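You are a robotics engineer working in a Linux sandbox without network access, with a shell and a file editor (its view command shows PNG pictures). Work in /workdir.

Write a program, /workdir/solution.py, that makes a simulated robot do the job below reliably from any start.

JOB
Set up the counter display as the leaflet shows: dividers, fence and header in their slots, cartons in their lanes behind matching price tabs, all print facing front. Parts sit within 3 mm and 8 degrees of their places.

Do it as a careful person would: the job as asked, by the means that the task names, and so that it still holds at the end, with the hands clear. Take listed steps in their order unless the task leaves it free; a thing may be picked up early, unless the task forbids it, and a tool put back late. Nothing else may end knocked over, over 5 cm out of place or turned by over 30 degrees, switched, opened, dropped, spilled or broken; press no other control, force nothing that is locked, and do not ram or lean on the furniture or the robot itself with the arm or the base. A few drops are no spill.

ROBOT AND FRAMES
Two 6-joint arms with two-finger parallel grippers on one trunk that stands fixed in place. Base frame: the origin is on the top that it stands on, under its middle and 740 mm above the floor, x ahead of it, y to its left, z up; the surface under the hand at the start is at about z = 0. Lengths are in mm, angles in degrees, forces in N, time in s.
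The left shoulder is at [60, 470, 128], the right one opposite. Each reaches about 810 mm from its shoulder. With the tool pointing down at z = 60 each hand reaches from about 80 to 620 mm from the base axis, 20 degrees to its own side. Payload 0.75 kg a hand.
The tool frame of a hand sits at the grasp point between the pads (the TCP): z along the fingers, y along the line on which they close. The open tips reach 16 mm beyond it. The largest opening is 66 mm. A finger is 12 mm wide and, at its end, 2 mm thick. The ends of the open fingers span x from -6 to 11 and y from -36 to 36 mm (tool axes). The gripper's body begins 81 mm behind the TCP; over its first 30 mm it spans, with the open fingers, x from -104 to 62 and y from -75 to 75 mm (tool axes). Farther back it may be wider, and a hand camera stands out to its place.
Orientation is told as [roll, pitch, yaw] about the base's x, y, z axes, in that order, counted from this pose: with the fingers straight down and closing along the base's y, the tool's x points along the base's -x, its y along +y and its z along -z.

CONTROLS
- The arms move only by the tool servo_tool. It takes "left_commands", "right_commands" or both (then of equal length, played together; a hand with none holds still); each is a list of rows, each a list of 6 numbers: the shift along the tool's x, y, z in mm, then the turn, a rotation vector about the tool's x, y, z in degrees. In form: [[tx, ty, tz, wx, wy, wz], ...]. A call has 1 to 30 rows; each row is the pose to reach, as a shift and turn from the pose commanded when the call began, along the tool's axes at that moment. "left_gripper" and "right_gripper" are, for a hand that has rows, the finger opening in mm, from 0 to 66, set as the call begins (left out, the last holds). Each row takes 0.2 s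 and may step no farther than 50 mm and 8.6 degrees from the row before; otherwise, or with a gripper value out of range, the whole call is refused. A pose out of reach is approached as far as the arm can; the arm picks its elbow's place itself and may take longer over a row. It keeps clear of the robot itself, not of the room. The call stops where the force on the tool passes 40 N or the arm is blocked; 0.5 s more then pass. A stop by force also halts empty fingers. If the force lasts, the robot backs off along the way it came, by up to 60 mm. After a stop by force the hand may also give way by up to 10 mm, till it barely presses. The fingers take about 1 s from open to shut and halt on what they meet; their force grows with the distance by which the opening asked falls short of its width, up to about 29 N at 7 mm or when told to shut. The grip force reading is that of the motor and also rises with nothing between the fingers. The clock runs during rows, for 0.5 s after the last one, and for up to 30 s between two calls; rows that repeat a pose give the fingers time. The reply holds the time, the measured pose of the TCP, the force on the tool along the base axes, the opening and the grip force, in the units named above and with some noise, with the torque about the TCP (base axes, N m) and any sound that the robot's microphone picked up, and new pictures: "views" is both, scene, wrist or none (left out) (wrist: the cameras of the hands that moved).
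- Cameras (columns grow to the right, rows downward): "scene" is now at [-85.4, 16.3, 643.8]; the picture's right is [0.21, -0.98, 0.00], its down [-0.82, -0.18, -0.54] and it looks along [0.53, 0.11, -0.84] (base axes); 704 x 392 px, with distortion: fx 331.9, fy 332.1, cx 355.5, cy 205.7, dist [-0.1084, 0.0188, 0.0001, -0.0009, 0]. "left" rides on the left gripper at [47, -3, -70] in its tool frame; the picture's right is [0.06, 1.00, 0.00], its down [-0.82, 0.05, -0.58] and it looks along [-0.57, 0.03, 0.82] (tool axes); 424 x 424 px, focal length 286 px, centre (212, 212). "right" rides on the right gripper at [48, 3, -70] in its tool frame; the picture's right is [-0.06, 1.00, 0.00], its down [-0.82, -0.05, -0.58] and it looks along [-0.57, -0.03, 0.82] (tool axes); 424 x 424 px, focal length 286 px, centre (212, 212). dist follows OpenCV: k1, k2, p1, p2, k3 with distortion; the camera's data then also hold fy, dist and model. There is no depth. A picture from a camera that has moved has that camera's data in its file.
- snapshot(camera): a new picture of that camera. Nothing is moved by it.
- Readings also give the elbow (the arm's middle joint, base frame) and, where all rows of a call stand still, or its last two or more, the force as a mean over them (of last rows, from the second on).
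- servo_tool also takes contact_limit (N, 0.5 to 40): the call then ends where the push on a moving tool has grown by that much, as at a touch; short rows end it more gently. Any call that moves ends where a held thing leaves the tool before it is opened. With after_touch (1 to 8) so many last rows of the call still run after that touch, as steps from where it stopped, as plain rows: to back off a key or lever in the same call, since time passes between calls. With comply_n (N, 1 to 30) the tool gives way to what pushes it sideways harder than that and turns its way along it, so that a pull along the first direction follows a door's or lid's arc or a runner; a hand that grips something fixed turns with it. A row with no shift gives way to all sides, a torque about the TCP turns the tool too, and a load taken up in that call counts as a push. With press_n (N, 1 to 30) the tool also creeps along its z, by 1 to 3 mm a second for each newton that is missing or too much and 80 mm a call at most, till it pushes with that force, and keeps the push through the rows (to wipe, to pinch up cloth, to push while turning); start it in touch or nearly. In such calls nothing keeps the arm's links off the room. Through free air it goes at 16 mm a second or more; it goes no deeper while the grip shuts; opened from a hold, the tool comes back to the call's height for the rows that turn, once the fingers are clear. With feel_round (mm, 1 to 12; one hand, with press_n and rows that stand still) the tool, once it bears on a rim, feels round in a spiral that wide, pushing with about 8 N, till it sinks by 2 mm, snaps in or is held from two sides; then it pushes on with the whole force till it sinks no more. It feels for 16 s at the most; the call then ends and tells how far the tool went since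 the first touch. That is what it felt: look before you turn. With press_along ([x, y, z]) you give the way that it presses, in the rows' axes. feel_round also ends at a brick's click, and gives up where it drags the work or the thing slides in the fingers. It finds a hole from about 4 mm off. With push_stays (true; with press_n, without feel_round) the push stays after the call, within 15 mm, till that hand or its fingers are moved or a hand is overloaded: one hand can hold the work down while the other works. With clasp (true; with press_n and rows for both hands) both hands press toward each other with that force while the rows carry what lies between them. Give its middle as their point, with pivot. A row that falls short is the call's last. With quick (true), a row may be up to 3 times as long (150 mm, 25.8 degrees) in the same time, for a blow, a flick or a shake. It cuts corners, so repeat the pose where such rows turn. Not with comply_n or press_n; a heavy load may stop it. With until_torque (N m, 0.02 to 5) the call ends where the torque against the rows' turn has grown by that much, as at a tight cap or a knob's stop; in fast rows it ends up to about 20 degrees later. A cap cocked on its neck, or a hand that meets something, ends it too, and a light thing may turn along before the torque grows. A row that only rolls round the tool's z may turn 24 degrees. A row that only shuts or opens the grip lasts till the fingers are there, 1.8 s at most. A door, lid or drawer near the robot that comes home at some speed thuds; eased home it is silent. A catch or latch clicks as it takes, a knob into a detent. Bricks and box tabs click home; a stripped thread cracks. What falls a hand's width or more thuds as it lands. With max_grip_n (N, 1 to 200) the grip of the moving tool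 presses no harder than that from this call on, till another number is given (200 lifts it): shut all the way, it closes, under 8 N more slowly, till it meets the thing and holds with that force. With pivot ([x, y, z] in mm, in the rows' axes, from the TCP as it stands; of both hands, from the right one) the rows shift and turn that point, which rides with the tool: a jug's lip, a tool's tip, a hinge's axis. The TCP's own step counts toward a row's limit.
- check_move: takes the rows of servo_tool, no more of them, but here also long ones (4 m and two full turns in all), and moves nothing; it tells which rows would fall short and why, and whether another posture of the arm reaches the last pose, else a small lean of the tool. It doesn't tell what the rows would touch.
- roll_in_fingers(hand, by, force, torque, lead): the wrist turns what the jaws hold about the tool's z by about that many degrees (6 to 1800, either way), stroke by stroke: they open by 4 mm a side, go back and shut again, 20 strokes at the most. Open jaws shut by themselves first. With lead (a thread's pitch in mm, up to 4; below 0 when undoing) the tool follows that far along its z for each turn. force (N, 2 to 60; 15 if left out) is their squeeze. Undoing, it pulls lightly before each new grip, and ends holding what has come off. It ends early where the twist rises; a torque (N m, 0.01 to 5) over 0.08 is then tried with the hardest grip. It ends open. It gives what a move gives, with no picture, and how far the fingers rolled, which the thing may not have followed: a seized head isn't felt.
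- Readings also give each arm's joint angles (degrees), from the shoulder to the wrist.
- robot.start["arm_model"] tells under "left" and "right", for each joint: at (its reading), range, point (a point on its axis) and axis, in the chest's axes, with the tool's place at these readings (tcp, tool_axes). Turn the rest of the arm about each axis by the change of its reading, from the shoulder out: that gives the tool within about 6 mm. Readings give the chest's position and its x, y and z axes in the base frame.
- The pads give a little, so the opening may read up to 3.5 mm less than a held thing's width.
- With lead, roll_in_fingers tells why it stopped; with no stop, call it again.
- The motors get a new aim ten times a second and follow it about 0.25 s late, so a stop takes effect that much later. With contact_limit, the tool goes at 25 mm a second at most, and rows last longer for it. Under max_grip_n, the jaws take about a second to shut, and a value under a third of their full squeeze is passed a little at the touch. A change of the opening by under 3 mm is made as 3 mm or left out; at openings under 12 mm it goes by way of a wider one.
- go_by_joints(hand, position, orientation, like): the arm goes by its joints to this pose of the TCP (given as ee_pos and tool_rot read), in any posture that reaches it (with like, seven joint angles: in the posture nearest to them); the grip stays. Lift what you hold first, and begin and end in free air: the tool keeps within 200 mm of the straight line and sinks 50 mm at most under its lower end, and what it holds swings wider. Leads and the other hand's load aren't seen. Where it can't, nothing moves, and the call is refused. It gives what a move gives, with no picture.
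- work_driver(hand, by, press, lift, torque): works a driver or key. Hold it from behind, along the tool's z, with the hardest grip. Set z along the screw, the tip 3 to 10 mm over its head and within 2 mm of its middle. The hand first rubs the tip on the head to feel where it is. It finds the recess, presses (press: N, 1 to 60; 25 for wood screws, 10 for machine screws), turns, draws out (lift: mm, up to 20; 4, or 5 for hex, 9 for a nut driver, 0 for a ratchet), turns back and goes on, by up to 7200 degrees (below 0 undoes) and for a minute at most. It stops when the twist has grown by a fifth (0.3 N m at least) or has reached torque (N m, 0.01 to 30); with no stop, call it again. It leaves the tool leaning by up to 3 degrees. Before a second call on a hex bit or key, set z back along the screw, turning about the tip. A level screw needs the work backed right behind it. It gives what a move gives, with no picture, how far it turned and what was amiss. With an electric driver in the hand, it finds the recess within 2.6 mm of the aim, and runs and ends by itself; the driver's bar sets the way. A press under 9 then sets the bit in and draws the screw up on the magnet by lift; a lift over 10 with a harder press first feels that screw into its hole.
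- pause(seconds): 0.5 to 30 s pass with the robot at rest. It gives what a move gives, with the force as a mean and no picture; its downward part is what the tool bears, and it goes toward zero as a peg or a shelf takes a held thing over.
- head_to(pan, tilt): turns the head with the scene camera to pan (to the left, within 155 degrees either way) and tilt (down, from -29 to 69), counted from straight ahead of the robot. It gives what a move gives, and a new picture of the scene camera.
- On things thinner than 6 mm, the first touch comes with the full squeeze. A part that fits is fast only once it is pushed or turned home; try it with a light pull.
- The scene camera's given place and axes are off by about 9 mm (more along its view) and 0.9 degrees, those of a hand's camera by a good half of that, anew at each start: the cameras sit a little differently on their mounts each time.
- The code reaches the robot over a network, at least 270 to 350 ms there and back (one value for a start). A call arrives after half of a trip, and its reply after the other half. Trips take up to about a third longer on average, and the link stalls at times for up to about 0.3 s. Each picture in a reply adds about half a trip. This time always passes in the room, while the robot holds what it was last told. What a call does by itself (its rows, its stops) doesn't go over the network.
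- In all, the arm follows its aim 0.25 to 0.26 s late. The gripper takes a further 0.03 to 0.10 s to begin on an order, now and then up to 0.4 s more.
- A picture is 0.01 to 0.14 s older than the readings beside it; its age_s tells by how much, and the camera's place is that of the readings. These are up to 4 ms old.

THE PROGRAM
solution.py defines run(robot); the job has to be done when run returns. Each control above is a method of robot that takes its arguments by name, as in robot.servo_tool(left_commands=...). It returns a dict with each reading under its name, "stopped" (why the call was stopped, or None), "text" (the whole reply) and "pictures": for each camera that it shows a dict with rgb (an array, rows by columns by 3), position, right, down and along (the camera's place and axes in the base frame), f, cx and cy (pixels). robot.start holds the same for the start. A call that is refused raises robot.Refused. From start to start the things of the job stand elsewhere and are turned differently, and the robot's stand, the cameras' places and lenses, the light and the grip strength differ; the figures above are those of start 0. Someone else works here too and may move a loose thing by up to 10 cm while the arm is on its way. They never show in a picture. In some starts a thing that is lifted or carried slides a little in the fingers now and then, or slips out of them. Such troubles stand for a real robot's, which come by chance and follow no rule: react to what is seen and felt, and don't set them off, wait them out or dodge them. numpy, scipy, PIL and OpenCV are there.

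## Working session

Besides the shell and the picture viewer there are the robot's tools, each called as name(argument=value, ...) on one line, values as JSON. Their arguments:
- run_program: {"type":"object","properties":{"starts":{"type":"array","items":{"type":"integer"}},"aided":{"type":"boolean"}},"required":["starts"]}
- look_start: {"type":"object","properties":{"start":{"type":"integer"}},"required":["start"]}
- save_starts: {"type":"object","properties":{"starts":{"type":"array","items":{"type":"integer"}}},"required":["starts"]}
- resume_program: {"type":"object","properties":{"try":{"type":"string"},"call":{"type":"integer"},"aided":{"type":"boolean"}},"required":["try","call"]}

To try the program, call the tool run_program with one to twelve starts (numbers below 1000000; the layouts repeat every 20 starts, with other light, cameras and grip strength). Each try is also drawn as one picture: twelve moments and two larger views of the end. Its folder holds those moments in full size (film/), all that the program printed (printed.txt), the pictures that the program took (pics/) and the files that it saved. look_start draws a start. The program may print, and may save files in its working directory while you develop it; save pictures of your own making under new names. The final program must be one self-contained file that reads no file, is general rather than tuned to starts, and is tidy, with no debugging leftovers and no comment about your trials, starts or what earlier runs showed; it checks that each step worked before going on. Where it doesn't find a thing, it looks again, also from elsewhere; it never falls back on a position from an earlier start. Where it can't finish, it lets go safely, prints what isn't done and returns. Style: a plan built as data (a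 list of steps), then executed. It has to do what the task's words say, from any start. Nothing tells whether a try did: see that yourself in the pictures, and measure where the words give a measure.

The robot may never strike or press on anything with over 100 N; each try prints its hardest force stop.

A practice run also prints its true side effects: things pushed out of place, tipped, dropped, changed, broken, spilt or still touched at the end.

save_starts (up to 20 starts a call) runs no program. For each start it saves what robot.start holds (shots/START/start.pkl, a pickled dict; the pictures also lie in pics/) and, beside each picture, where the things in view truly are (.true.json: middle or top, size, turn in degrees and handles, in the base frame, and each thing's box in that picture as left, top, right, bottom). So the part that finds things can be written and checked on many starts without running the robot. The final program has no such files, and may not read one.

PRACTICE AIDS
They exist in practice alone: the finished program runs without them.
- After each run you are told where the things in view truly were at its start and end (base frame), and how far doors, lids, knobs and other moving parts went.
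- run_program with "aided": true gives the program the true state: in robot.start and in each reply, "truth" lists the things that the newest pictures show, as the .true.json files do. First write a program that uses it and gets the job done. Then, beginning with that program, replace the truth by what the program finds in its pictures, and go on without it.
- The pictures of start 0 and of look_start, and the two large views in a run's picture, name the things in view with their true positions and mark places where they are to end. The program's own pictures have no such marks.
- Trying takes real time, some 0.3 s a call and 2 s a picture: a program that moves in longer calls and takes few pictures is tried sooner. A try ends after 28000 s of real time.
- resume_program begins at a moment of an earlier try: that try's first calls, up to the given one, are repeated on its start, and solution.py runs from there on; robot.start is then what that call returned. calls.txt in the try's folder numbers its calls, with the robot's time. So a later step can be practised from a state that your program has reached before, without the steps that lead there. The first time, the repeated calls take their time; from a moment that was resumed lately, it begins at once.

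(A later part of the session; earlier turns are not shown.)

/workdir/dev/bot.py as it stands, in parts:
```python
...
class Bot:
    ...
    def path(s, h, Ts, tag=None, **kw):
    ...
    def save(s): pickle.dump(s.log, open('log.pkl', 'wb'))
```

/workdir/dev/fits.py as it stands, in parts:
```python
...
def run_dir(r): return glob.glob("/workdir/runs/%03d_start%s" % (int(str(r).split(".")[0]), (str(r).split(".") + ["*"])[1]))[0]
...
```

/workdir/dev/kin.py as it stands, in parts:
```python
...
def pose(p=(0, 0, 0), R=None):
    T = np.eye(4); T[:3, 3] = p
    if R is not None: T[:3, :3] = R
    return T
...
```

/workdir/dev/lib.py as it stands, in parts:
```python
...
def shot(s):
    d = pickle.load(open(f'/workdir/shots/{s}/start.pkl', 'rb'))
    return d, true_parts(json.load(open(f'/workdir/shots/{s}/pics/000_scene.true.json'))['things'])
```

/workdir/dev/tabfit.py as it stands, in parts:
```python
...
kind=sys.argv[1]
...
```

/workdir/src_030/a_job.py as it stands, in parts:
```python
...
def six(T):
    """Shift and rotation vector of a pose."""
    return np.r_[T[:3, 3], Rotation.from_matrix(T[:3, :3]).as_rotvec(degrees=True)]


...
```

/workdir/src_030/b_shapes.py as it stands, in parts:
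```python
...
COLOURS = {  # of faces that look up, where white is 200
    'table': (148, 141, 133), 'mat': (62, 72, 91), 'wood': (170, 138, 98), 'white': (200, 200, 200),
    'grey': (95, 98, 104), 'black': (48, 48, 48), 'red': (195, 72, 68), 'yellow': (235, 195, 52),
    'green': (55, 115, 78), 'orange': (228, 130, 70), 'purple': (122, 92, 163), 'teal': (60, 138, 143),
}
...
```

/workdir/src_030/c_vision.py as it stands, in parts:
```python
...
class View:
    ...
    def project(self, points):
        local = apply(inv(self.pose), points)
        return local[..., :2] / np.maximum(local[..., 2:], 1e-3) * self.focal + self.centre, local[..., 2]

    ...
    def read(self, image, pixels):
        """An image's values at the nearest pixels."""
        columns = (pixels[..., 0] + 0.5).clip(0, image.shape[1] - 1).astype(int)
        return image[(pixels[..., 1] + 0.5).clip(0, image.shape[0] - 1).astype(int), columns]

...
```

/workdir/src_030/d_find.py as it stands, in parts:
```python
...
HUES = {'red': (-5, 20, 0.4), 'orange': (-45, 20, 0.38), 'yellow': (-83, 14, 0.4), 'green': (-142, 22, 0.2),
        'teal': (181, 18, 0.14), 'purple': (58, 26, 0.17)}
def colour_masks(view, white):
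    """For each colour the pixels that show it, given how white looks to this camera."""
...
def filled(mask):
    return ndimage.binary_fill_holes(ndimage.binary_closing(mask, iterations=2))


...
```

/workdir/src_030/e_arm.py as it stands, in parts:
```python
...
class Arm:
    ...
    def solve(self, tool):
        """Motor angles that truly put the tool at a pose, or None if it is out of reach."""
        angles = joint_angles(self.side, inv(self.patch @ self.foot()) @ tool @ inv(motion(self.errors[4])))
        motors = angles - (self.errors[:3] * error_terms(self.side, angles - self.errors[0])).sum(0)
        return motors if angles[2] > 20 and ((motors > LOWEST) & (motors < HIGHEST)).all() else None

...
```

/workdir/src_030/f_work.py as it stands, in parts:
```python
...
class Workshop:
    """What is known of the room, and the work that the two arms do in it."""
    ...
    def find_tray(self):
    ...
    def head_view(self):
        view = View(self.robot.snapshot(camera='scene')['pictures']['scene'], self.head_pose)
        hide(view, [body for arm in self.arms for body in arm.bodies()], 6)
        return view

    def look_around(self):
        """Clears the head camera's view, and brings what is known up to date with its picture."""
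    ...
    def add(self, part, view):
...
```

View /workdir/pics/f.png

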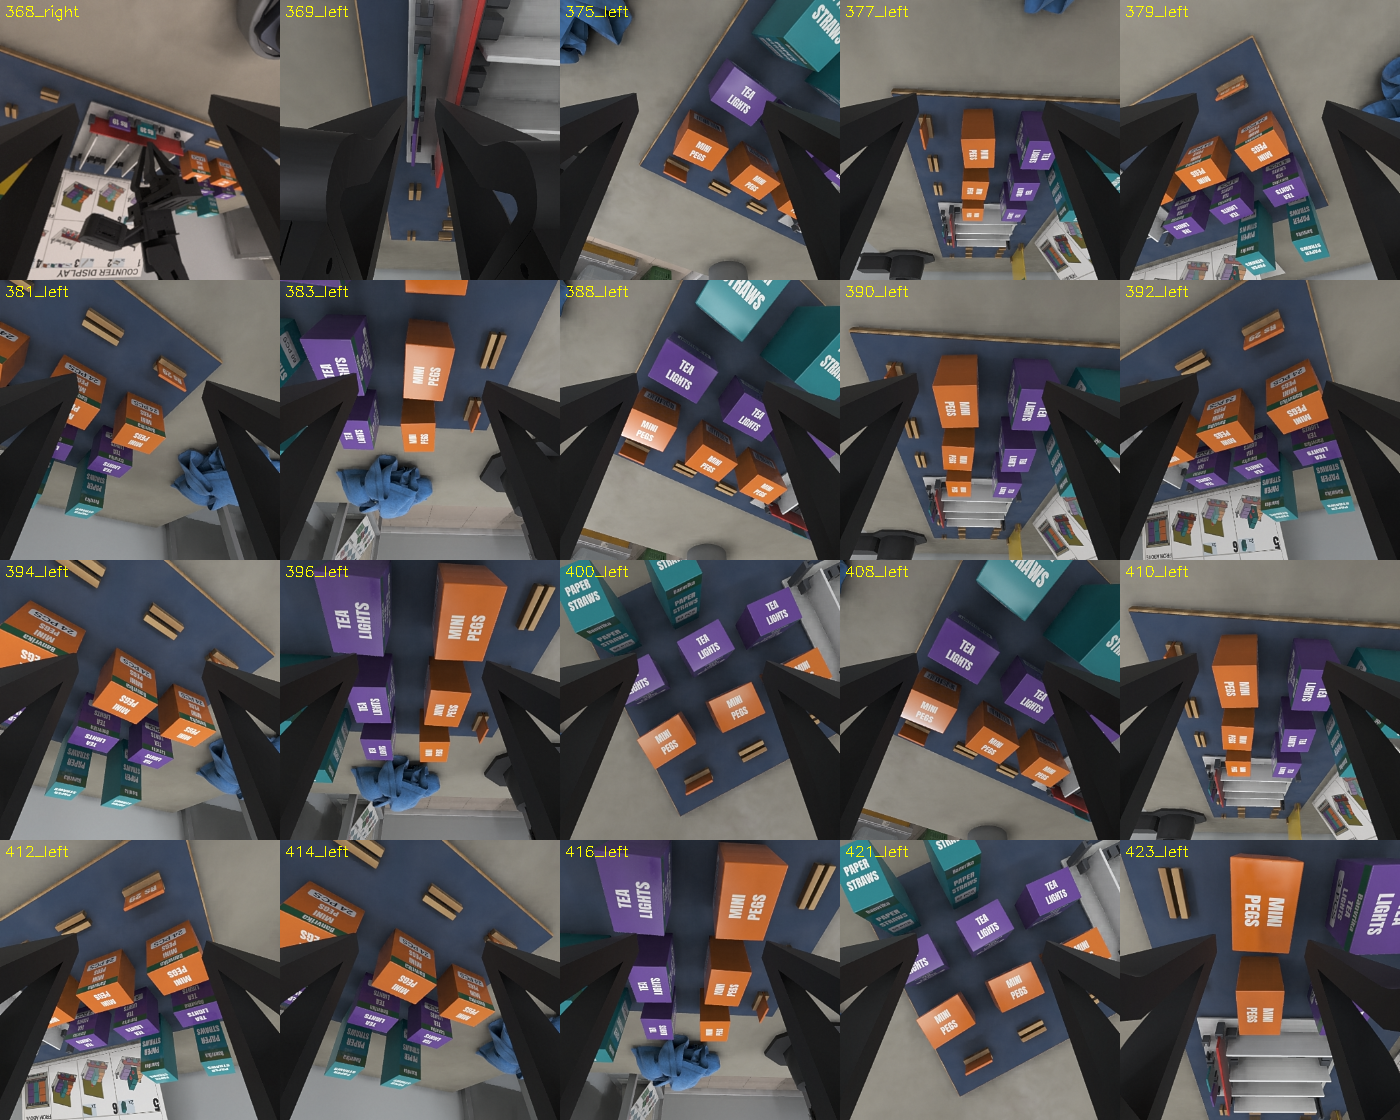

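```bash
cd /workdir && cat src/d_find.py
```

```text
# Hue, its tolerance, and the least saturation, in the plane of log(red / green) and log(blue / green).
HUES = {'red': (-5, 20, 0.4), 'orange': (-45, 20, 0.38), 'yellow': (-83, 14, 0.4), 'green': (-142, 22, 0.2),
        'teal': (181, 18, 0.14), 'purple': (58, 26, 0.17)}


def colour_masks(view, white):
    """For each colour the pixels that show it, given how white looks to this camera."""
    image = view.image * 212 / white + 8
    chroma = np.log(image[..., 0] / image[..., 1]) + 1j * np.log(image[..., 2] / image[..., 1])
    masks = {name: (np.abs(np.angle(chroma * np.exp(-1j * np.radians(hue)), deg=True)) < spread)
             & (np.abs(chroma) > least) for name, (hue, spread, least) in HUES.items()}
    faded = (np.abs(np.angle(chroma, deg=True) + 78) < 20) & (np.abs(chroma) > 0.3)
    masks['orange'] |= faded & (view.image[..., 0] > 245)  # it turns yellow where red is past the camera's range
    masks['white'] = (np.abs(chroma) < 0.17) & (image[..., 1] > 118)
    masks['black'] = (np.abs(chroma) < 0.17) & (image[..., 1] < 75)
    return {name: mask & (view.free > 0) for name, mask in masks.items()}


def filled(mask):
    return ndimage.binary_fill_holes(ndimage.binary_closing(mask, iterations=2))


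def outline(view, points, grow=0):
    """The pixels within the hull of some points."""
    mask = np.zeros(view.free.shape, np.uint8)
    pixels, depth = view.project(points)
    if (depth > 5).any():
        hull = cv2.convexHull((pixels[depth > 5].clip(-3000, 3000) * 16).astype(np.int32))
        cv2.fillConvexPoly(mask, hull, 1, shift=4)
    return cv2.dilate(mask, np.ones((2 * grow + 1, 2 * grow + 1), np.uint8)) > 0


def hide(view, bodies, grow):
    """Takes what lies behind some bodies out of a view's free pixels."""
    for body in bodies:
        for low, high in zip(body.low, body.high):
            corners = low + np.indices((3, 3, 3)).reshape(3, -1).T / 2 * (high - low)
            view.free[outline(view, apply(body.pose, corners), grow)] = 0


def absence(view, masks, bodies, part):
    """The share of a part's pixels that show the bare mat or table instead."""
    inside = cv2.erode(outline(view, apply(part.pose, part.corners)).astype(np.uint8), np.ones((5, 5), np.uint8))
    pixels = np.argwhere(inside)[:, ::-1].astype(float)
    pixels = pixels[::1 + len(pixels) // 400]
    pixels = pixels[view.read(view.free, pixels) > 0]
    if len(pixels) < 25:
        return 0
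    pixels = pixels[view.cast(bodies, pixels)[1] == bodies.index(part)]
    bare = ~filled(masks[part.kind.colour]) & ~np.any([masks[name] for name in (*HUES, 'black')], 0)
    return view.read(bare, pixels).sum() / max(len(pixels), 25)


def silhouette_match(view, evidence, box, corners):
    """Slides the outline of the corners about a box of the evidence; gives the best score and the outline's shift."""
    pixels = view.project(corners)[0]
    margin = 2 + int(3 * view.focal[0] / view.project(corners.mean(0))[1])
    origin = np.floor(pixels.min(0)).astype(int) - margin
    size = np.ceil(pixels.max(0)).astype(int) + margin - origin + 1
    if size.max() > 900:
        return -1, (0, 0)
    inside = np.zeros(size[::-1], np.uint8)
    cv2.fillConvexPoly(inside, cv2.convexHull(((pixels - origin) * 16).astype(np.int32)), 255, cv2.LINE_AA, 4)
    inside = inside.astype(np.float32) / 255
    ring = cv2.dilate(inside, np.ones((2 * margin + 1, 2 * margin + 1), np.uint8)) - inside
    slack = np.maximum(np.array(box[2:]) - size, 0) // 2 + size // 4 + 3
    corner = origin - slack
    patch = cv2.warpAffine(evidence, np.float32([[1, 0, -corner[0]], [0, 1, -corner[1]]]), tuple(size + 2 * slack))
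    score = cv2.matchTemplate(patch, inside, cv2.TM_CCORR) - cv2.matchTemplate(patch.clip(0), ring, cv2.TM_CCORR)
    _, best, _, at = cv2.minMaxLoc(score)
    return best / inside.sum(), np.array(at) - slack


def find_parts(view, masks, kind, known, ground, most):
    """Parts of a kind that a view shows and the known parts don't explain, the surest first.

    They are taken to stand upright; ground(point) is the height under a point, or None outside the work area.
    """
    own = masks[kind.colour] | (masks['green'] & (kind is HEADER))
    if kind is not DIVIDER:
        own = filled(own)
    evidence = np.where(own, 1, -1).astype(np.float32)
    evidence[~own & (np.any([masks[name] for name in (*HUES, 'black')], 0) | (view.free == 0))] = 0
    for body in known:
        evidence[outline(view, apply(body.pose, body.shell), 2)] = 0
    probe, found = Part(kind, np.eye(4)), []
    yaws = np.arange(-90, 90, 3 if probe.long else 10)
    while len(found) < most:
        _, _, boxes, middles = cv2.connectedComponentsWithStats((evidence > 0).astype(np.uint8))
        best = (0.3 if max(kind.size) > 50 else 0.15, None)
        for box, middle in zip(boxes[1:], middles[1:]):
            scale = view.focal[0] / view.project(view.at_height(middle, MAT))[1]
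            if not 0.02 < box[4] / scale ** 2 / np.prod(sorted(kind.size)[1:]) < 12:
                continue
            under = ground(view.at_height(middle, MAT + probe.half[2]))
            for yaw in yaws if under is not None else []:
                probe.pose, z = turn('z', yaw), under + probe.half[2]
                centre = view.at_height(box[:2] + box[2:4] / 2, z)
                corners = apply(probe.pose, probe.corners) + centre
                if probe.thin:  # its foot is hidden in a rack
                    corners[:, 2] = corners[:, 2].clip(under + 7)
                score, slid = silhouette_match(view, evidence, box[:4], corners)
                if score > best[0]:
                    best = score, shift(*view.at_height(box[:2] + box[2:4] / 2 + slid, z)) @ probe.pose
        if best[1] is None:
            break
        found.append(Part(kind, best[1]))
        evidence[outline(view, apply(best[1], probe.corners), 3)] = 0
    return found


def print_side(view, masks, bodies, part):
    """1 if the view shows the part's print where its pose has it, -1 if the part is the other way round, else 0."""
    x, y, z = part.half
    side = np.sign(apply(inv(part.pose), view.pose[:3, 3])[0])
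    mark, *depths = ('green', 6, 30) if part.kind is HEADER else ('white', 7, 17) if part.thin else ('green', 3, 12)
    points = [(side * x, across, z - depth) for across in np.linspace(-0.8, 0.8, 25) * y
              for depth in np.linspace(*depths, 8)]
    pixels = view.shown(bodies, part, np.array(points))[1]
    if len(pixels) < 50:
        return 0
    marked, plain = (view.read(masks[name], pixels).mean() for name in (mark, part.kind.colour))
    return -side if marked > 0.12 else side if marked < 0.03 and plain > 0.7 else 0


def fit_fallen(part, looks, others):
    """Finds how a part lies, from its colour in several views with their masks; gives the share it explains."""
    rows = []
    for view, masks in looks:
        middle, depth = view.project(part.pose[:3, 3])
        reach = max(110, norm(part.half) + 50)
        pixels = middle + grid((reach, reach / 27.4), (reach, reach / 27.4)) * view.focal / depth
        pixels = pixels[view.read(view.free, pixels) > 0]
        far, _, _, behind, _ = view.cast(others, pixels)
        coloured = view.read(filled(masks[part.kind.colour] | masks['green']), pixels)
        plain = view.read(filled(masks[part.kind.colour]), pixels)
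        telling = (behind != part.colours[0]).any(1)
        if part.kind is DIVIDER:  # the table and all print look white as well
            telling = np.any([(behind == COLOURS[name]).all(1) for name in ('mat', 'wood', 'grey')], 0)
        votes = np.where(coloured, plain & telling, -1)
        rows.append(np.c_[np.tile(view.pose[:3, 3], (len(pixels), 1)), view.rays(pixels), far, votes][votes != 0])
    rows = np.vstack(rows).astype(np.float32)
    half, chance = part.half.astype(np.float32)[:, None], np.random.default_rng(0)

    def scores(poses, rows):
        back = inv(poses)[:, :3].astype(np.float32)
        origins, rays = back[:, :, :3] @ rows[:, :3].T + back[:, :, 3:], back[:, :, :3] @ rows[:, 3:6].T + 1e-9
        middle, spread = -origins / rays, half / np.abs(rays)
        return ((middle - spread).max(1) < np.minimum((middle + spread).min(1), rows[:, 6])) @ rows[:, 7]

    places = motion(np.c_[grid((90, 15), (90, 15), (60, 15)), np.zeros((13 * 13 * 9, 3))]) @ part.pose
    lenient = np.c_[rows[::7, :7], rows[::7, 7].clip(-0.2)]  # its turn isn't known yet
    pose = places[scores(places, lenient).argmax()]
    sideways = np.cross(pose[:3, 3] - rows[:, :3], rows[:, 3:6])
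    rows = rows[norm(sideways, axis=1) < (norm(part.half) + 20) * norm(rows[:, 3:6], axis=1)]
    poses = pose @ motion(np.c_[np.zeros((300, 3)), Rotation.random(300, random_state=0).as_rotvec(degrees=True)])
    for spread in np.geomspace(6, 0.5, 24):
        poses = poses[np.argsort(-scores(poses, rows))[:60]]
        poses = np.vstack([poses, poses[0] @ QUARTER_TURNS,
                           poses.repeat(4, 0) @ motion(chance.normal(0, spread, (240, 6)) * (1, 1, 1, 2, 2, 2))])
    part.pose = poses[0]
    return scores(poses[:1], rows)[0] / max((rows[:, 7] > 0).sum(), 100)


def ink(part, spots):
    """How much of a part the print covers at spots, given in parts of its half size."""
    covers = (mark[6] * ((spots >= mark[0:6:2]) & (spots <= mark[1:6:2])).all(1) for mark in part.marks)
    return sum(covers, np.zeros(len(spots)))


def name_faces(part, looks, bodies):
    """Turns a part's own frame by quarter turns till its print lies where the views show it; else as it is to stand."""
    points, inked = [np.zeros((0, 3))], [[]]
    for (view, masks), side, axis in itertools.product(looks, (-1, 1), range(3)):
        spots = side * np.roll(FACE, axis, 1)
        toward = apply(inv(part.pose), view.pose[:3, 3]) - spots.mean(0) * part.half
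        if side * toward[axis] > 0.25 * norm(toward):
            seen, pixels = view.shown(bodies, part, spots * part.half)
            plain, white, green = (view.read(masks[name], pixels) for name in (part.kind.colour, 'white', 'green'))
            lit = plain | white | green | (not part.thin)  # a thin part may stand in deep shadow
            points.append(spots[seen][lit])
            inked.append(~plain[lit])
    alike = [turned for turned in QUARTER_TURNS if norm(part.half @ np.abs(turned[:3, :3]) - part.half) < 4]
    misfits = [norm(ink(part, np.vstack(points) @ turned[:3, :3]) - np.concatenate(inked))
               - 0.01 * (part.pose @ turned)[2, 2] - 0.0001 * (part.pose @ turned)[:2, 0].sum() for turned in alike]
    part.pose = part.pose @ alike[np.argmin(misfits)]


def plainness(view, masks, bodies, part, moves=np.eye(4)[None]):
    """After each of many moves: the share of a carton's bare top, or a thin part's bare face, that shows its colour."""
    spots = FACE[:, ::-1] @ levelling(part.pose)[:3, :3].T
    if part.thin:
        spots = FACE * (np.sign(apply(inv(part.pose), view.pose[:3, 3])[0]), 1, 1)
    points = spots[ink(part, spots) == 0] * part.half
    points = apply(part.pose, points[view.shown(bodies, part, points)[0]])
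    pixels = view.project(np.einsum('mij,pj->mpi', moves[:, :3, :3], points) + moves[:, None, :3, 3])[0]
    return view.read(masks[part.kind.colour], pixels).sum(1) / view.read(view.free, pixels).sum(1).clip(10)


def finger_corners(gap, side):
    """Four corners of a finger's outline as its own camera sees it, in the tool frame."""
    corners = np.array([(-16.4, 4.0, -25), (-1.56, -0.12, 15.6), (8.1, 0.1, 16), (11.5, 2.2, -2)])
    return (corners + (0, gap / 2, 0)) * (1, side, 1)


def hide_fingers(view, mount, gap):
    """Takes the hand's own fingers out of a view's free pixels."""
    hidden = np.zeros_like(view.free)
    for side in (-1, 1):
        a, b, c, d = view.project(apply(view.pose @ inv(mount), finger_corners(gap, side)))[0]
        inner, outer = (p + 900 * (q - p) / norm(q - p) for p, q in ((b, a), (c, d)))
        outer[1] = min(outer[1], c[1] + 80)  # the finger's root stands out beyond that line
        cv2.fillPoly(hidden, [np.array([inner, b, c, outer, (outer[0], inner[1])]).astype(np.int32)], 1)
    view.free[cv2.dilate(hidden, np.ones((11, 11), np.uint8)) > 0] = 0


def fit_mount(pictures, gap, mount):
    """The true pose of a hand's camera in the tool frame, from the fingers' outlines in its pictures."""
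    views = [View(picture, mount) for picture in pictures]
    brightest = np.max([picture['rgb'] for picture in pictures], 0)  # only the fingers are dark in all of them
    steady = View({**pictures[0], 'rgb': brightest.clip(0.4 * np.percentile(brightest, 90))}, mount)

    def edges_in(view):
        points, across = [], []
        for side in (-1, 1):
            corners = finger_corners(gap, side)
            for a, b, first, last, count in zip(corners, corners[1:], (0.35, 0.2, 0.1), (0.95, 0.8, 0.9), (30, 8, 20)):
                along = np.subtract(*view.project(np.array([b, a]))[0])
                points.append(np.linspace(a + first * (b - a), a + last * (b - a), count))
                across.append(np.tile(side * along[::-1] * [1, -1] / norm(along), (count, 1)))
        points = np.vstack(points)
        return Edges(points, view.project(points)[0], np.vstack(across), np.full((len(points), 3), 3 ** -0.5),
                     np.full(len(points), 0.8), np.zeros(len(points)))

    def move(change):
        for view in views:
            view.pose = inv(change) @ view.pose

    jump = search([steady], edges_in, np.eye(4), ((18, 1), (15, 1), (18, 1.5), 0, 0, 0), 1.5)
    move(jump)
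    align(views, edges_in, move, shift(*mount[:3, 3]), (5, 5, 5, 0.3, 0.3, 0.3), (6, 4, 2, 2), jump)
    return views[0].pose
```

```bash
cd /workdir && ls dev; cat dev/lib.py | head -40; ls runs/031_start542/pics | grep scene.png | tr '\n' ' '; cat src/e_arm.py | sed -n '/^class Arm/,$p'
```

```text
__pycache__
across.py
ba.py
backcarton.py
band.py
bot.py
cover.py
dbg_travel.py
drift.py
drop2_tail.py
drop3_tail.py
drop_tail.py
dry.py
dryback.py
dryfall.py
dryflat.py
drynear.py
ed.py
ends030.py
faces.py
feels.py
feels2.py
fing.pkl
fits.py
g1.pkl
geo.py
headfit.py
heads.pkl
hit.py
joints_tail.py
kin.py
lib.py
lift.py
multi.py
poses0.pkl
poses1.pkl
push_tail.py
redest.py
refit.py
remeasure.py
s340.py
scene003.pkl
shares.py
show.py
slides.py
swell.py
t1.py
t2.py
t3.py
t347.py
t349.py
t4.py
t5.py
t6.py
t7.py
t8.py
t9.py
tabfit.py
tabfit2.py
tr
track.py
u1.py
u2.py
u3.py
u4.py
u5.py
u6.py
unl.py
unused.py
util.py
v.py
vis.py
w1.py
w2.py
w3.py
w4.py
w5.py
w6.py
w7.py
w8.py
watchopt.py
whygrip.py
wide.py
wide2.py
import glob, pickle, sys, time, json, copy
exec(compile(''.join(open(f).read() for f in sorted(glob.glob('/workdir/src/[a-y]_*.py'))), 'main', 'exec'))
sys.path.insert(0, '/workdir/dev')
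from util import sheet
np.set_printoptions(precision=2, suppress=True, linewidth=200)
def draw(v, bodies, wanted=None, scale=2, step=3):
    E = v.edges(bodies, wanted or bodies, step)
    im = cv2.resize(np.clip((v.image.clip(0) / 255.) ** 0.75 * 255 * np.where(v.free, 1, 0.6)[..., None], 0, 255).astype(np.uint8), None, fx=scale, fy=scale, interpolation=cv2.INTER_CUBIC)
    for u in E.pixels: cv2.circle(im, tuple((((u + 0.5) * scale - 0.5) * 8).round().astype(int)), 5, (0, 255, 0), -1, cv2.LINE_AA, 3)
    return im
NAMED={'lane divider':DIVIDER,'front fence':FENCE,'header panel':HEADER,'orange price tab':ORANGE_TAB,'teal price tab':TEAL_TAB,'purple price tab':PURPLE_TAB,'peg carton':PEGS,'straw carton':STRAWS,'tea light carton':LIGHTS}
def true_parts(things):
    return [Part(NAMED[t['name']], shift(*t['centre']) @ turn('z', t['yaw'] + 90)) for t in things if t['name'] in NAMED]
def shot(s):
    d = pickle.load(open(f'/workdir/shots/{s}/start.pkl', 'rb'))
    return d, true_parts(json.load(open(f'/workdir/shots/{s}/pics/000_scene.true.json'))['things'])
000_scene.png 006_scene.png 007_scene.png 044_scene.png 084_scene.png 119_scene.png 143_scene.png 207_scene.png 241_scene.png 257_scene.png 263_scene.png 267_scene.png 273_scene.png 277_scene.png 284_scene.png 288_scene.png 293_scene.png 296_scene.png 330_scene.png 372_scene.png 405_scene.png 439_scene.png 445_scene.png 451_scene.png 457_scene.png 463_scene.png 469_scene.png 477_scene.png 483_scene.png 493_scene.png 508_scene.png 524_scene.png 539_scene.png class Arm:
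    """One arm: its motors, a model of its errors learnt from pictures, and what it holds."""

    def __init__(self, robot, side):
        self.robot, self.side = robot, side
        self.inward = -1 if side == 'left' else 1
        self.parking = shift(260, -420 * self.inward, 240) @ DOWN
        self.note(robot.start)
        self.aim = self.reading  # the pose last commanded
        self.slack = np.zeros(6)  # command less reading, for joints in the middle of their play
        self.told_mount = self.mount = inv(self.reading) @ camera_pose(robot.start['pictures'][side])
        self.errors = np.zeros_like(DOUBT)
        self.patch = np.eye(4)  # what the model left over at the last sighting
        self.sightings = []
        self.white = None  # how its camera shows white
        self.load, self.grip = None, None  # the part held, and the tool's pose in that part's frame
        self.forearm = Body(FOREARM, np.eye(4)).shell

    def note(self, reply):
        roll, pitch, yaw = reply[self.side + '_tool_rot']
        self.reading = shift(*reply[self.side + '_ee_pos']) @ turn('z', yaw) @ turn('y', pitch) @ turn('x', roll) @ DOWN
        self.angles = joint_angles(self.side, self.reading)
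        self.gap, self.force = reply[self.side + '_finger_gap'], np.array(reply[self.side + '_ft_force'])

    # The model of its errors

    def foot(self):
        return shift(*SHOULDERS[self.side]) @ motion(self.errors[3]) @ inv(shift(*SHOULDERS[self.side]))

    def tool(self, angles=None):
        """Where the tool truly is at these motor angles, or now."""
        angles = self.angles if angles is None else angles
        angles = angles + (self.errors[:3] * error_terms(self.side, angles)).sum(0)
        return self.patch @ self.foot() @ links(self.side, angles)[-1] @ motion(self.errors[4])

    def solve(self, tool):
        """Motor angles that truly put the tool at a pose, or None if it is out of reach."""
        angles = joint_angles(self.side, inv(self.patch @ self.foot()) @ tool @ inv(motion(self.errors[4])))
        motors = angles - (self.errors[:3] * error_terms(self.side, angles - self.errors[0])).sum(0)
        return motors if angles[2] > 20 and ((motors > LOWEST) & (motors < HIGHEST)).all() else None

    def learn(self, angles, tool, information):
        """Fits the model to all sightings of the tool; information is that of this one, in the tool's axes."""
        spread = inv(information + 1e-4 * np.eye(6)) + np.diag([0.3, 0.3, 0.3, 0.1, 0.1, 0.1]) ** 2
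        self.sightings.append((angles, error_terms(self.side, angles), tool, inv(spread)))
        for _ in range(3 if len(self.sightings) < 12 else 1):
            normal, pull = np.diag(DOUBT.ravel() ** -2), -self.errors.ravel() / DOUBT.ravel() ** 2
            foot, hand = self.foot(), motion(self.errors[4])
            for motors, terms, seen, weight in self.sightings:
                poses = foot @ links(self.side, motors + (self.errors[:3] * terms).sum(0))
                back = inv(poses[-1] @ hand)
                turns = [(back @ T, 'xyz'.index(axis)) for T, axis in zip(poses, JOINT_AXES)]
                base = back @ foot @ shift(*SHOULDERS[self.side])
                turns += [(base, axis) for axis in range(3)]
                axes, points = (np.array([T[:3, axis if k else 3] for T, axis in turns]) for k in (1, 0))
                spins = np.c_[np.radians(np.cross(points, axes)), axes].T
                slopes = np.hstack([*(spins[:, :6] * row for row in terms), np.r_[base[:3, :3], np.zeros((3, 3))],
                                    spins[:, 6:], np.eye(6)])
                miss = six(back @ seen)
                weight = weight / (1 + miss @ weight @ miss / 25) if len(self.sightings) > 12 else weight
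                normal += slopes.T @ weight @ slopes
                pull += slopes.T @ weight @ miss
            self.errors += np.linalg.solve(normal, pull).reshape(DOUBT.shape)
        self.patch = motion(six(tool @ inv(self.tool(angles)) @ self.patch))

    # Its shape

    def bodies(self, angles=None):
        angles = self.angles if angles is None else angles
        return [Body(hand_boxes(self.gap), self.tool(angles)), Body(FOREARM, links(self.side, angles)[3])]

    def points(self, angles, gap, load=None, grip=None):
        """Points all over the hand, the forearm and a load."""
        tool = self.tool(angles)
        points = [apply(tool, hand_shell(round(gap))), apply(links(self.side, angles)[3], self.forearm)]
        return np.vstack(points + ([apply(tool @ inv(grip), load.shell)] if load else []))

    def picture(self):
        picture = self.robot.snapshot(camera=self.side)['pictures'][self.side]
        self.reading = camera_pose(picture) @ inv(self.told_mount)
        self.angles = joint_angles(self.side, self.reading)
        return picture

    def view(self, picture, angles=None):
        """A picture of the hand's camera, placed where the model has that camera."""
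        view = View(picture, self.tool(angles) @ self.mount)
        hide_fingers(view, self.mount, self.gap)
        return view

    def aimed(self, turned, point, distance):
        """The tool's pose, turned as given, from which its camera looks at a point."""
        return shift(*point - apply(turned @ self.mount, np.array([0, 0, distance]))) @ turned

    # Its moves

    def send(self, poses, **options):
        """Commands tool poses, as the motors read them, row by row."""
        while poses:
            rows = [six(inv(self.aim) @ pose) for pose in poses[:30]]
            rows = list(itertools.takewhile(lambda row: norm(row[3:]) < 165, rows))
            try:
                reply = self.robot.servo_tool(**{self.side + '_commands': np.array(rows).tolist()}, **options)
            except self.robot.Refused as refusal:
                raise Setback(f'a move was refused: {refusal}')
            self.note(reply)
            self.aim, poses = poses[len(rows) - 1], poses[len(rows):]
            trouble = reply['stopped'] or next((key for key in reply if 'out of reach' in key), None)
            if trouble:
                self.aim = self.reading
            if self.load:
                part, part.pose = self.load, self.tool() @ inv(self.grip)
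                if 'left the tool' in str(trouble) or self.gap < 0.3 * width_in(part, self.grip):
                    self.load = None
                    raise Slip(part)
            if trouble:
                raise Setback(f'the {self.side} arm stopped: {trouble}')

    def commands(self, waypoints, pace, ease=False):
        """Poses that lead the joints through waypoints at about pace mm a row, ahead of them by their play."""
        poses, here = [], self.angles
        for there in waypoints:
            distance, angle = apart(links(self.side, here)[-1], links(self.side, there)[-1])
            count = max(distance / pace, angle / 7, np.abs(there - here).max() / 7) * (1.6 if ease else 1)
            shares = np.linspace(0, 1, int(count) + 2)[1:]
            shares = (1 - np.cos(np.pi * shares)) / 2 if ease else shares
            lead = self.slack + PLAY * np.clip((there - here) / 0.05, -1, 1)
            poses += [links(self.side, here + share * (there - here) + lead)[-1] for share in shares]
            here = there
        filled = [self.aim]
        for pose in poses:
            step = six(inv(filled[-1]) @ pose)
            count = int(max(norm(step[:3]) / 46, norm(step[3:]) / 8)) + 1
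            filled += [filled[-1] @ motion(step * (i + 1) / count) for i in range(count)]
        return filled[1:]

    def move(self, waypoints, pace, ease=False, free=True, **options):
        """Goes through waypoints of motor angles; a move through free air also tells about the joints' slack."""
        before = ([self.angles] + waypoints)[-2]
        self.send(self.commands(waypoints, pace, ease), **options)
        if free and norm(self.force) < 10:
            lead = joint_angles(self.side, self.aim) - self.angles - PLAY * np.sign(waypoints[-1] - before)
            self.slack += 0.5 * (lead - self.slack) * (np.abs(waypoints[-1] - before) > 0.05)

    def line(self, goal):
        """Waypoints along the straight way to a pose."""
        start = self.tool()
        step = six(inv(start) @ goal)
        count = int(norm(step[:3]) / 20) + 1
        waypoints = [self.solve(start @ motion(step * (i + 1) / count)) for i in range(count)]
        if any(angles is None for angles in waypoints):
            raise Setback(f"a place is out of the {self.side} arm's reach")
        return waypoints

    def glide(self, goal, pace=4.0, free=True):
        """Goes slowly and straight to a pose."""
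        self.move(self.line(goal), pace, free=free)

    def settle(self, goal, within, tries=4):
        """Glides to a pose and corrects till the tool is within so much of it sideways."""
        for _ in range(tries):
            self.glide(goal, 3)
            off = (self.tool() - goal)[:3, 3]
            if off[2] > 3 and self.force[2] > 10:
                raise Setback(f'the {self.side} hand met something on its way down')
            if np.hypot(*off[:2]) < within and abs(off[2]) < 1.5:
                return

    def feel(self, goal, quick, slow):
        """Creeps to a pose while the wrist sways by two rotation vectors, so that a part finds past a rim."""
        poses = self.commands(self.line(goal), max(apart(self.tool(), goal)[0], 0.1) / 59)
        shares = np.linspace(0, 1, len(poses))[:, None]
        turns = np.sin(42 * shares) * quick + np.sin(15.7 * shares) * slow
        turns *= np.minimum(0.4 + shares, 12 * (1 - shares)).clip(0, 1)
        self.send(list(poses @ shift(*WRIST) @ motion(np.c_[0 * turns, turns]) @ shift(*-WRIST)))

    def set_gap(self, gap, force=200, rows=1):
        self.send([self.aim] * rows, **{self.side + '_gripper': gap, 'max_grip_n': force})

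    def raised(self, angles, height):
        """Motor angles with the tool straight above at a height, drawn in as far as the arm's reach needs."""
        tool = self.tool(angles)
        toward = np.r_[SHOULDERS[self.side][:2] - tool[:2, 3], 0]
        for share in np.arange(0, 0.4, 0.02):
            found = self.solve(shift(*share * toward) @ up(tool, height - tool[2, 3]))
            if found is not None:
                return found
        return angles

    def unfold(self):
        """Rises by the joints, since rows cannot bring back an elbow that has gone past straight."""
        angles = self.raised(self.angles, max(240, self.reading[2, 3]))
        tool, mirrored = links(self.side, angles)[-1], angles * (self.inward, 1, 1, self.inward, 1, self.inward)
        orientation = Rotation.from_matrix((tool @ DOWN)[:3, :3]).as_euler('xyz', degrees=True)
        with suppress(self.robot.Refused):
            reply = self.robot.go_by_joints(hand=self.side, position=tool[:3, 3].tolist(),
                                            orientation=orientation.tolist(), like=np.insert(mirrored, 2, 0).tolist())
            self.note(reply)
            self.aim = self.reading if reply['stopped'] else tool

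    def travel(self, goal, obstacles, margin, least=5, **options):
        """Goes to a pose by the lowest way that keeps the hand and its load clear, by the margin if it can."""
        start, end = self.angles, self.solve(goal)
        if end is None:
            raise Setback(f"a place is out of the {self.side} arm's reach")
        gap = max(self.gap, options.get(self.side + '_gripper', 0))

        def room(angles):
            return clearance(self.points(angles, gap, self.load, self.grip), obstacles, margin)

        def tightest(a, b, need):
            count = int(max(apart(self.tool(a), self.tool(b))[0] / 14, np.abs(b - a).max() / 5)) + 2
            spare = 0
            for angles in np.linspace(a, b, count)[1:-1]:
                spare = min(spare, room(angles) - need)
                if spare < least - margin:
                    break
            return spare

        def ways():
            yield [start, end]
            top = max(self.tool(start)[2, 3], goal[2, 3])
            for rise in (0, 20, 45, 75, 110, 150, 200):
                yield [self.raised(start, top + rise), self.raised(end, top + rise)]
            a, b = (self.raised(angles, max(top, 220)) for angles in (start, end))
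            for share in (0.7, 0.4):  # the wrist turns while the arm is swung outward
                yield [a, a * (share, 1, 1, 1, 1, 1), b * (share, 1, 1, 1, 1, 1), b]

        first, last, best = room(start) - 2, room(end) - 2, (-np.inf, None)
        for index, way in enumerate(ways()):
            near = index == 0 and apart(self.tool(start), goal)[0] < 80
            spare = min(*(tightest(a, b, min(first, last) if near else margin) for a, b in zip(way, way[1:])),
                        tightest(start, way[0], first), tightest(way[-1], end, last))
            if spare > best[0]:
                best = spare, way + [end]
            if spare >= 0:
                break
        if best[0] < least - margin:
            raise Setback(f'no clear way for the {self.side} arm')
        waypoints = [b for a, b in zip([start] + best[1], best[1]) if np.abs(b - a).max() > 0.3] or [end]
        self.move(waypoints, 40, ease=True, **options)
```

```bash
cd /workdir/dev && cat > resurvey.py <<'EOF'
"""Replays the head surveys of a run on its saved head pictures: resurvey.py RUN.START [n pictures] [tile]"""
from fits import *
import os
def scene_pics(r):
    out = []
    for f in sorted(glob.glob(run_dir(r) + '/pics/*_scene.json')):
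        p = json.load(open(f)); p['rgb'] = np.ascontiguousarray(cv2.imread(f[:-4] + 'png')[..., ::-1]); p['n'] = os.path.basename(f)[:3]; out.append(p)
    return out
class Fake:
    def __init__(self, ps):
        self.start = copy.deepcopy(shot(0)[0]); self.start['pictures']['scene'] = ps[0]; self.now = ps[1]
    def head_to(self, **k): return {'pictures': {'scene': self.now}}
    snapshot = head_to
def begin(r):
    ps = scene_pics(r); bot = Fake(ps); shop = Workshop(bot); shop.park = lambda arm: None
    for arm in shop.arms: arm.angles = arm.solve(arm.parking)
    shop.find_tray()
    return shop, bot, ps[2:]
def brief(p): return '%s %.0f,%.0f,%.0f%s' % (p.kind.name[:8], *p.pose[:2, 3], six(p.pose)[5], '?' * p.doubted)
if __name__ == '__main__':
    shop, bot, ps = begin(sys.argv[1])
    for p in ps[:int(sys.argv[2])]:
        bot.now = p; shop.look_around(); shop.ready = True
        print(p['n'], '; '.join(brief(q) for q in shop.loose if q.kind.colour == 'orange'), flush=True)
EOF
ls ../shots | head -3; time python resurvey.py 31.542 21
```

```text
0
1
10
007 orange t 347,248,80
044 orange t 347,248,80
084 orange t 339,340,-90?
119 orange t 339,340,-90?; peg cart 320,127,3?
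143 orange t 339,340,-90?; peg cart 320,127,3?
207 peg cart 320,127,3?; orange t 347,248,80?
241 peg cart 320,127,3?; orange t 347,248,80?
257 peg cart 320,127,3?; peg cart 320,303,8?; orange t 352,217,40?
263 peg cart 320,127,3?; peg cart 320,303,8?; orange t 352,217,40?
267 peg cart 320,127,3?; peg cart 320,303,8?; orange t 352,217,40?
273 peg cart 320,127,3?; peg cart 320,303,8?; orange t 352,217,40?
277 peg cart 320,127,3?; peg cart 320,303,8?; orange t 352,217,40?
284 peg cart 320,303,8?; orange t 352,217,40?
288 peg cart 320,303,8?; orange t 357,136,0?
293 peg cart 320,303,8?; orange t 355,219,0?
296 peg cart 320,303,8?; orange t 347,247,80?
330 peg cart 320,303,8?; orange t 347,247,80?; peg cart 320,127,3?
372 peg cart 320,303,8?; orange t 347,247,80?; peg cart 320,127,3?
405 peg cart 320,303,8?; orange t 347,247,80?; peg cart 320,127,3?
439 peg cart 320,303,8?; peg cart 320,127,3?; orange t 247,297,-10?
445 peg cart 320,303,8?; peg cart 320,127,3?; orange t 247,297,-10?
real	0m28.154s
user	0m29.032s
sys	0m0.123s
```

```bash
cd /workdir/dev && cat > m542.py <<'EOF'
from resurvey import *
rows=[]
for r in ('31.542','31.541'):
    shop, bot, ps = begin(r); bot.now = ps[0]
    view = shop.head_view(); masks = colour_masks(view, shop.head_white); print(r, shop.head_white)
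    c = view.project(np.array([[330,212,40.]]))[0][0].round().astype(int); sl = np.s_[c[1]-55:c[1]+45, c[0]-70:c[0]+65]
    im = view.image[sl].clip(0,255).astype(np.uint8)
    col = np.zeros_like(im)
    for n in HUES: col[masks[n][sl]] = COLOURS[n]
    f = np.dstack([filled(masks['orange'])[sl]*255]*3).astype(np.uint8)
    rows.append(np.hstack([cv2.resize(x,None,fx=3.4,fy=3.4,interpolation=cv2.INTER_NEAREST) for x in (im,col,f)]))
    top = view.project(np.array([[300,212-18,70.],[300,212+18,70],[292,212,30]]))[0]; print(view.read(view.image, top))
cv2.imwrite('/workdir/pics/f.png', np.vstack(rows)[..., ::-1])
EOF
python m542.py
```

```text
31.542 [254.61 254.61 254.64]
[[156.51 131.03  78.44]
 [125.   106.4   60.82]
 [134.31  98.77  86.53]]
31.541 [179.34 189.61 189.76]
[[ 43.27  47.07  53.32]
 [209.87 156.22 110.61]
 [ 66.21  39.22  24.01]]
```

View /workdir/pics/f.png

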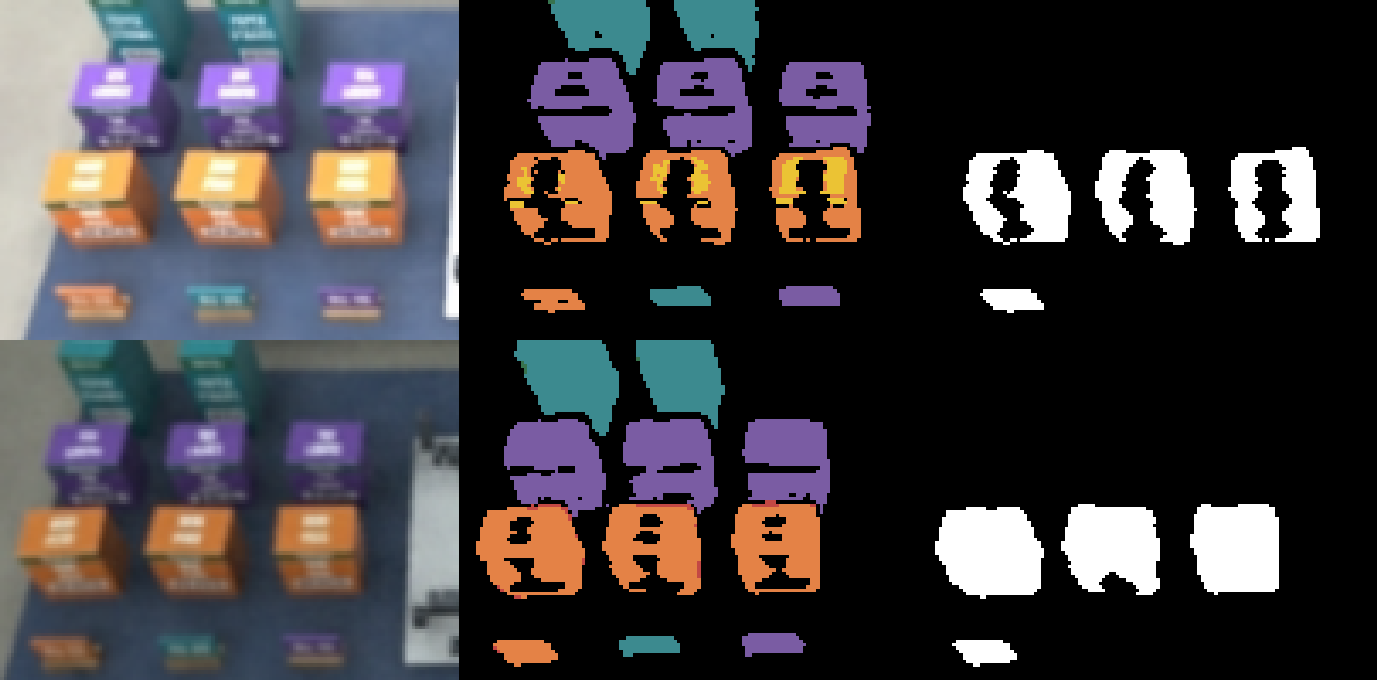

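```bash
cd /workdir && sed -n '/^class View/,/^def /p' src/c_vision.py | head -75; cd dev; cat > expo.py <<'EOF'
from resurvey import *
rows=[]
for d in sorted(glob.glob('/workdir/runs/*_start*')):
    run, s = os.path.basename(d).split('_start'); 
    fs = sorted(glob.glob(d+'/pics/*_scene.png'))
    if int(run) < 12 or len(fs) < 4 or not s.isdigit(): continue
    v = []
    for cam in ('scene','left','right'):
        f = sorted(glob.glob(d+f'/pics/*_{cam}.png'))
        if len(f) < 3: break
        im = cv2.imread(f[2]); v.append((np.percentile(im[...,1], 97), (im.min(2) > 250).mean()))
    if len(v) == 3: rows.append((int(run), int(s), *np.ravel(v)))
rows = np.array(rows); np.save('expo.npy', rows); print(len(rows))
for k, cam in ((2,'scene'),(4,'left'),(6,'right')):
    o = np.argsort(-rows[:,k] - 100*rows[:,k+1]); print(cam, np.percentile(rows[:,k],[0,5,25,50,75,95,100]))
    print('  bright', ['%d.%d %d %.2f' % (*rows[i,:2], rows[i,k], rows[i,k+1]) for i in o[:8]]); print('  dark', ['%d.%d %d' % (*rows[i,:2], rows[i,k]) for i in o[-5:]])
EOF
python expo.py
```

```text
class View:
    """A picture and the pose of its camera (x right, y down, z along the view)."""

    def __init__(self, picture, pose):
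        self.pose = pose
        self.focal = np.array([picture['f'], picture.get('fy', picture['f'])])
        self.centre = np.array([picture['cx'], picture['cy']]) - 0.5
        rgb = np.asarray(picture['rgb'])
        self.free = np.zeros(rgb.shape[:2], np.uint8)  # pixels that show the room
        self.free[3:-3, 3:-3] = 1
        if 'dist' in picture:
            lens = np.array([[self.focal[0], 0, self.centre[0]], [0, self.focal[1], self.centre[1]], [0, 0, 1]])
            rgb = cv2.undistort(rgb, lens, np.array(picture['dist'], float))
        self.image = cv2.GaussianBlur(rgb.astype(np.float32), (0, 0), 0.6)

    @lru_cache(maxsize=8)
    def softened(self, grain):
        """The picture's brightness, blurred to suit samples that lie grain mm apart close to the camera."""
        return cv2.GaussianBlur(self.image.sum(2).astype(float), (0, 0), 2 * grain)

    def project(self, points):
        local = apply(inv(self.pose), points)
        return local[..., :2] / np.maximum(local[..., 2:], 1e-3) * self.focal + self.centre, local[..., 2]

    def rays(self, pixels):
        return np.c_[(pixels - self.centre) / self.focal, np.ones(len(pixels))] @ self.pose[:3, :3].T

    def at_height(self, pixel, z):
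        ray = self.rays(np.array([pixel], float))[0]
        return self.pose[:3, 3] + ray * (z - self.pose[2, 3]) / min(ray[2], -1e-3)

    def read(self, image, pixels):
        """An image's values at the nearest pixels."""
        columns = (pixels[..., 0] + 0.5).clip(0, image.shape[1] - 1).astype(int)
        return image[(pixels[..., 1] + 0.5).clip(0, image.shape[0] - 1).astype(int), columns]

    def cast(self, bodies, pixels):
        """What should show at these pixels: depth, body, box, colour, and how far the face looks up."""
        rays, n = self.rays(pixels), len(pixels)
        depth, owner, boxes, facing = np.full(n, np.inf), np.full(n, -1), np.zeros(n, int), np.ones(n)
        colour = np.tile(np.array(COLOURS['table'], float), (n, 1))
        for index, body in enumerate(bodies):
            far, box, normal = body.cast(self.pose[:3, 3], rays)
            hit = far < depth
            depth[hit], owner[hit], boxes[hit], facing[hit] = far[hit], index, box[hit], normal[hit].clip(0)
            colour[hit] = body.colours[box[hit]]
        return depth, owner, boxes, colour, facing

    def shown(self, bodies, body, points):
        """Which of some points in a body's frame should be seen among all the bodies, and at which pixels."""
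        pixels = self.project(apply(body.pose, points))[0]
        seen = (self.read(self.free, pixels) > 0) & (self.cast(bodies, pixels)[1] == bodies.index(body))
        return seen, pixels[seen]

    def edges(self, bodies, wanted, spacing=5.0):
        """The edges of the wanted bodies that should be seen among all the bodies."""
        rows = []
        for body in wanted:
            rims = body.rims
            toward = apply(inv(body.pose), self.pose[:3, 3]) - rims[:, :3]
            rims = rims[((rims[:, 6:9] * toward).sum(1) > 0) | ((rims[:, 9:12] * toward).sum(1) > 0)]
            points = apply(body.pose, rims[:, :3])
            pixels, depth = self.project(points)
            along = self.project(points + rims[:, 3:6] @ body.pose[:3, :3].T)[0] - pixels
            length = norm(along, axis=1) + 1e-9
            keep = (depth > 15) & (self.read(self.free, pixels) > 0)
            keep &= rims[:, 13] * length > 1.2 * norm(rims[:, 3:6], axis=1)
            dense = np.where(rims[:, 14] < 0.3 * rims[:, 14].max(initial=0), 2, 1)  # short edges count double
            keep &= np.diff(np.floor(np.cumsum(length * keep * dense) / spacing), prepend=0) > 0
            rows.append(np.c_[points, pixels, along[:, 1] / length, -along[:, 0] / length, depth,
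                              np.full(len(rims), bodies.index(body)), rims[:, 12]][keep])
        rows = np.vstack(rows)
        n, pixels, across = len(rows), rows[:, 3:5], rows[:, 5:7]
        seen = self.cast(bodies, np.vstack([pixels, pixels - 1.3 * across, pixels + 1.3 * across]))
        depth, owner, box, colour, facing = (values.reshape(3, n, *values.shape[1:]) for values in seen)
163
scene [149.  170.  181.  198.  208.  233.9 255. ]
  bright ['31.542 255 0.09', '25.415 254 0.03', '16.169 255 0.02', '22.357 246 0.01', '26.357 246 0.01', '21.322 236 0.00', '18.205 235 0.00', '30.535 234 0.00']
  dark ['19.226 167', '25.409 165', '15.144 163', '15.140 161', '14.103 149']
left [105.  146.1 162.5 174.  191.  219.8 255. ]
  bright ['28.465 255 0.30', '29.465 255 0.30', '21.325 245 0.01', '18.205 244 0.00', '25.415 232 0.00', '22.355 230 0.00', '16.167 226 0.00', '17.180 224 0.00']
  dark ['20.264 142', '28.469 141', '30.534 141', '16.171 140', '16.164 105']
right [147.  158.1 173.  187.  201.  219.8 255. ]
  bright ['29.493 255 0.05', '16.170 251 0.02', '25.415 244 0.00', '26.355 235 0.00', '22.355 231 0.00', '14.132 230 0.00', '20.269 229 0.00', '19.239 220 0.00']
  dark ['22.347 153', '18.203 151', '28.480 150', '27.457 149', '30.528 147']
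```

```bash
cd /workdir/dev && cat > bench_survey.py <<'EOF'
"""First head survey on saved runs, also re-exposed: bench_survey.py PART(0/1) WHITES STRIDE"""
from resurvey import *
import resurvey
part, whites, stride = int(sys.argv[1]), [int(w) for w in sys.argv[2].split(',')], int(sys.argv[3])
rows = np.load('expo.npy'); rows = rows[rows[:,0] >= 16]
seen, todo = set(), []
for r in rows[::-1]:
    if r[1] not in seen: seen.add(r[1]); todo.append(r)
todo.sort(key=lambda r: -r[2]); todo = todo[::stride][part::2]
def first_pics(r, n=3):
    out = []
    for f in sorted(glob.glob(run_dir(r) + '/pics/*_scene.json'))[:n]:
        p = json.load(open(f)); p['rgb'] = np.ascontiguousarray(cv2.imread(f[:-4] + 'png')[..., ::-1]); p['n'] = os.path.basename(f)[:3]; out.append(p)
    return out
bad = Counter(); n = Counter()
for r in todo:
    name = '%d.%d' % tuple(r[:2]); ps0 = first_pics(name)
    if int(ps0[2]['n']) > 12: continue
    truth = shot(int(r[1]) % 20)[1]; w0 = None
    for w in whites:
        ps = copy.deepcopy(ps0)
        if w:
            if w0 is None: w0 = r[2]
            if w0 > 240: continue
            for p in ps: p['rgb'] = (p['rgb'] * (w / w0)).clip(0, 255).astype(np.uint8)
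        resurvey.scene_pics = lambda r: ps
        n[w] += 1
        try:
            shop, bot, rest = resurvey.begin(name); bot.now = rest[0]; shop.look_around()
        except Setback as e:
            print(name, w, e, flush=True); bad[w] += 1; continue
        if not w: w0 = shop.head_white[1]
        near = [(t, min(((p.pose - t.pose)[:2, 3] for p in shop.loose if p.kind is t.kind), key=norm, default=np.r_[999, 0])) for t in truth]
        off = np.median([d for _, d in near], 0)
        miss = ['%s %.0f' % (t.kind.name, norm(d - off)) for t, d in near if norm(d - off) > 12]
        if miss or len(shop.loose) != 17: print(name, w, len(shop.loose), miss, flush=True); bad[w] += 1
print('bad', dict(bad), 'of', dict(n))
EOF
ls ../shots | sort -n | head -22 | tr '\n' ' '; (OMP_NUM_THREADS=1 timeout 570 python bench_survey.py 0 0,300,350,110 3 > b0.txt 2>&1 & OMP_NUM_THREADS=1 timeout 570 python bench_survey.py 1 0,300,350,110 3 > b1.txt 2>&1; wait); cut -c1-150 b0.txt b1.txt
```

```text
0 1 2 3 4 5 6 7 8 9 10 11 12 13 14 15 16 17 18 19 340 31.542 0 14 ['orange tab 109', 'peg carton 990', 'peg carton 990', 'peg carton 990']
22.392 300 16 ['peg carton 82', 'teal tab 1002']
22.392 350 16 ['peg carton 82', 'teal tab 1002']
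30.529 350 17 ['peg carton 87', 'peg carton 175']
25.413 300 17 ['peg carton 87']
25.413 350 17 ['orange tab 825', 'peg carton 86']
28.478 350 17 ['peg carton 76']
21.352 300 17 ['peg carton 83']
21.352 350 17 ['peg carton 82']
25.417 300 17 ['orange tab 808']
25.417 350 17 ['orange tab 817']
29.503 300 17 ['peg carton 94']
29.503 350 17 ['peg carton 94']
20.292 350 17 ['peg carton 83']
28.471 300 17 ['peg carton 100', 'peg carton 188']
28.471 350 17 ['orange tab 816', 'peg carton 99', 'peg carton 187']
19.236 350 17 ['peg carton 76']
18.203 350 17 ['peg carton 94']
bad {0: 1, 300: 6, 350: 11} of {0: 22, 300: 21, 350: 21, 110: 21}
27.349 300 17 ['orange tab 696']
18.211 350 17 ['peg carton 99']
18.212 300 17 ['peg carton 83']
18.212 350 17 ['peg carton 83']
25.407 350 17 ['peg carton 175', 'peg carton 87']
17.183 350 17 ['peg carton 93']
20.265 350 17 ['peg carton 85']
20.274 300 17 ['orange tab 701']
20.260 350 17 ['peg carton 89']
bad {300: 3, 350: 6} of {0: 21, 300: 21, 350: 21, 110: 21}
```

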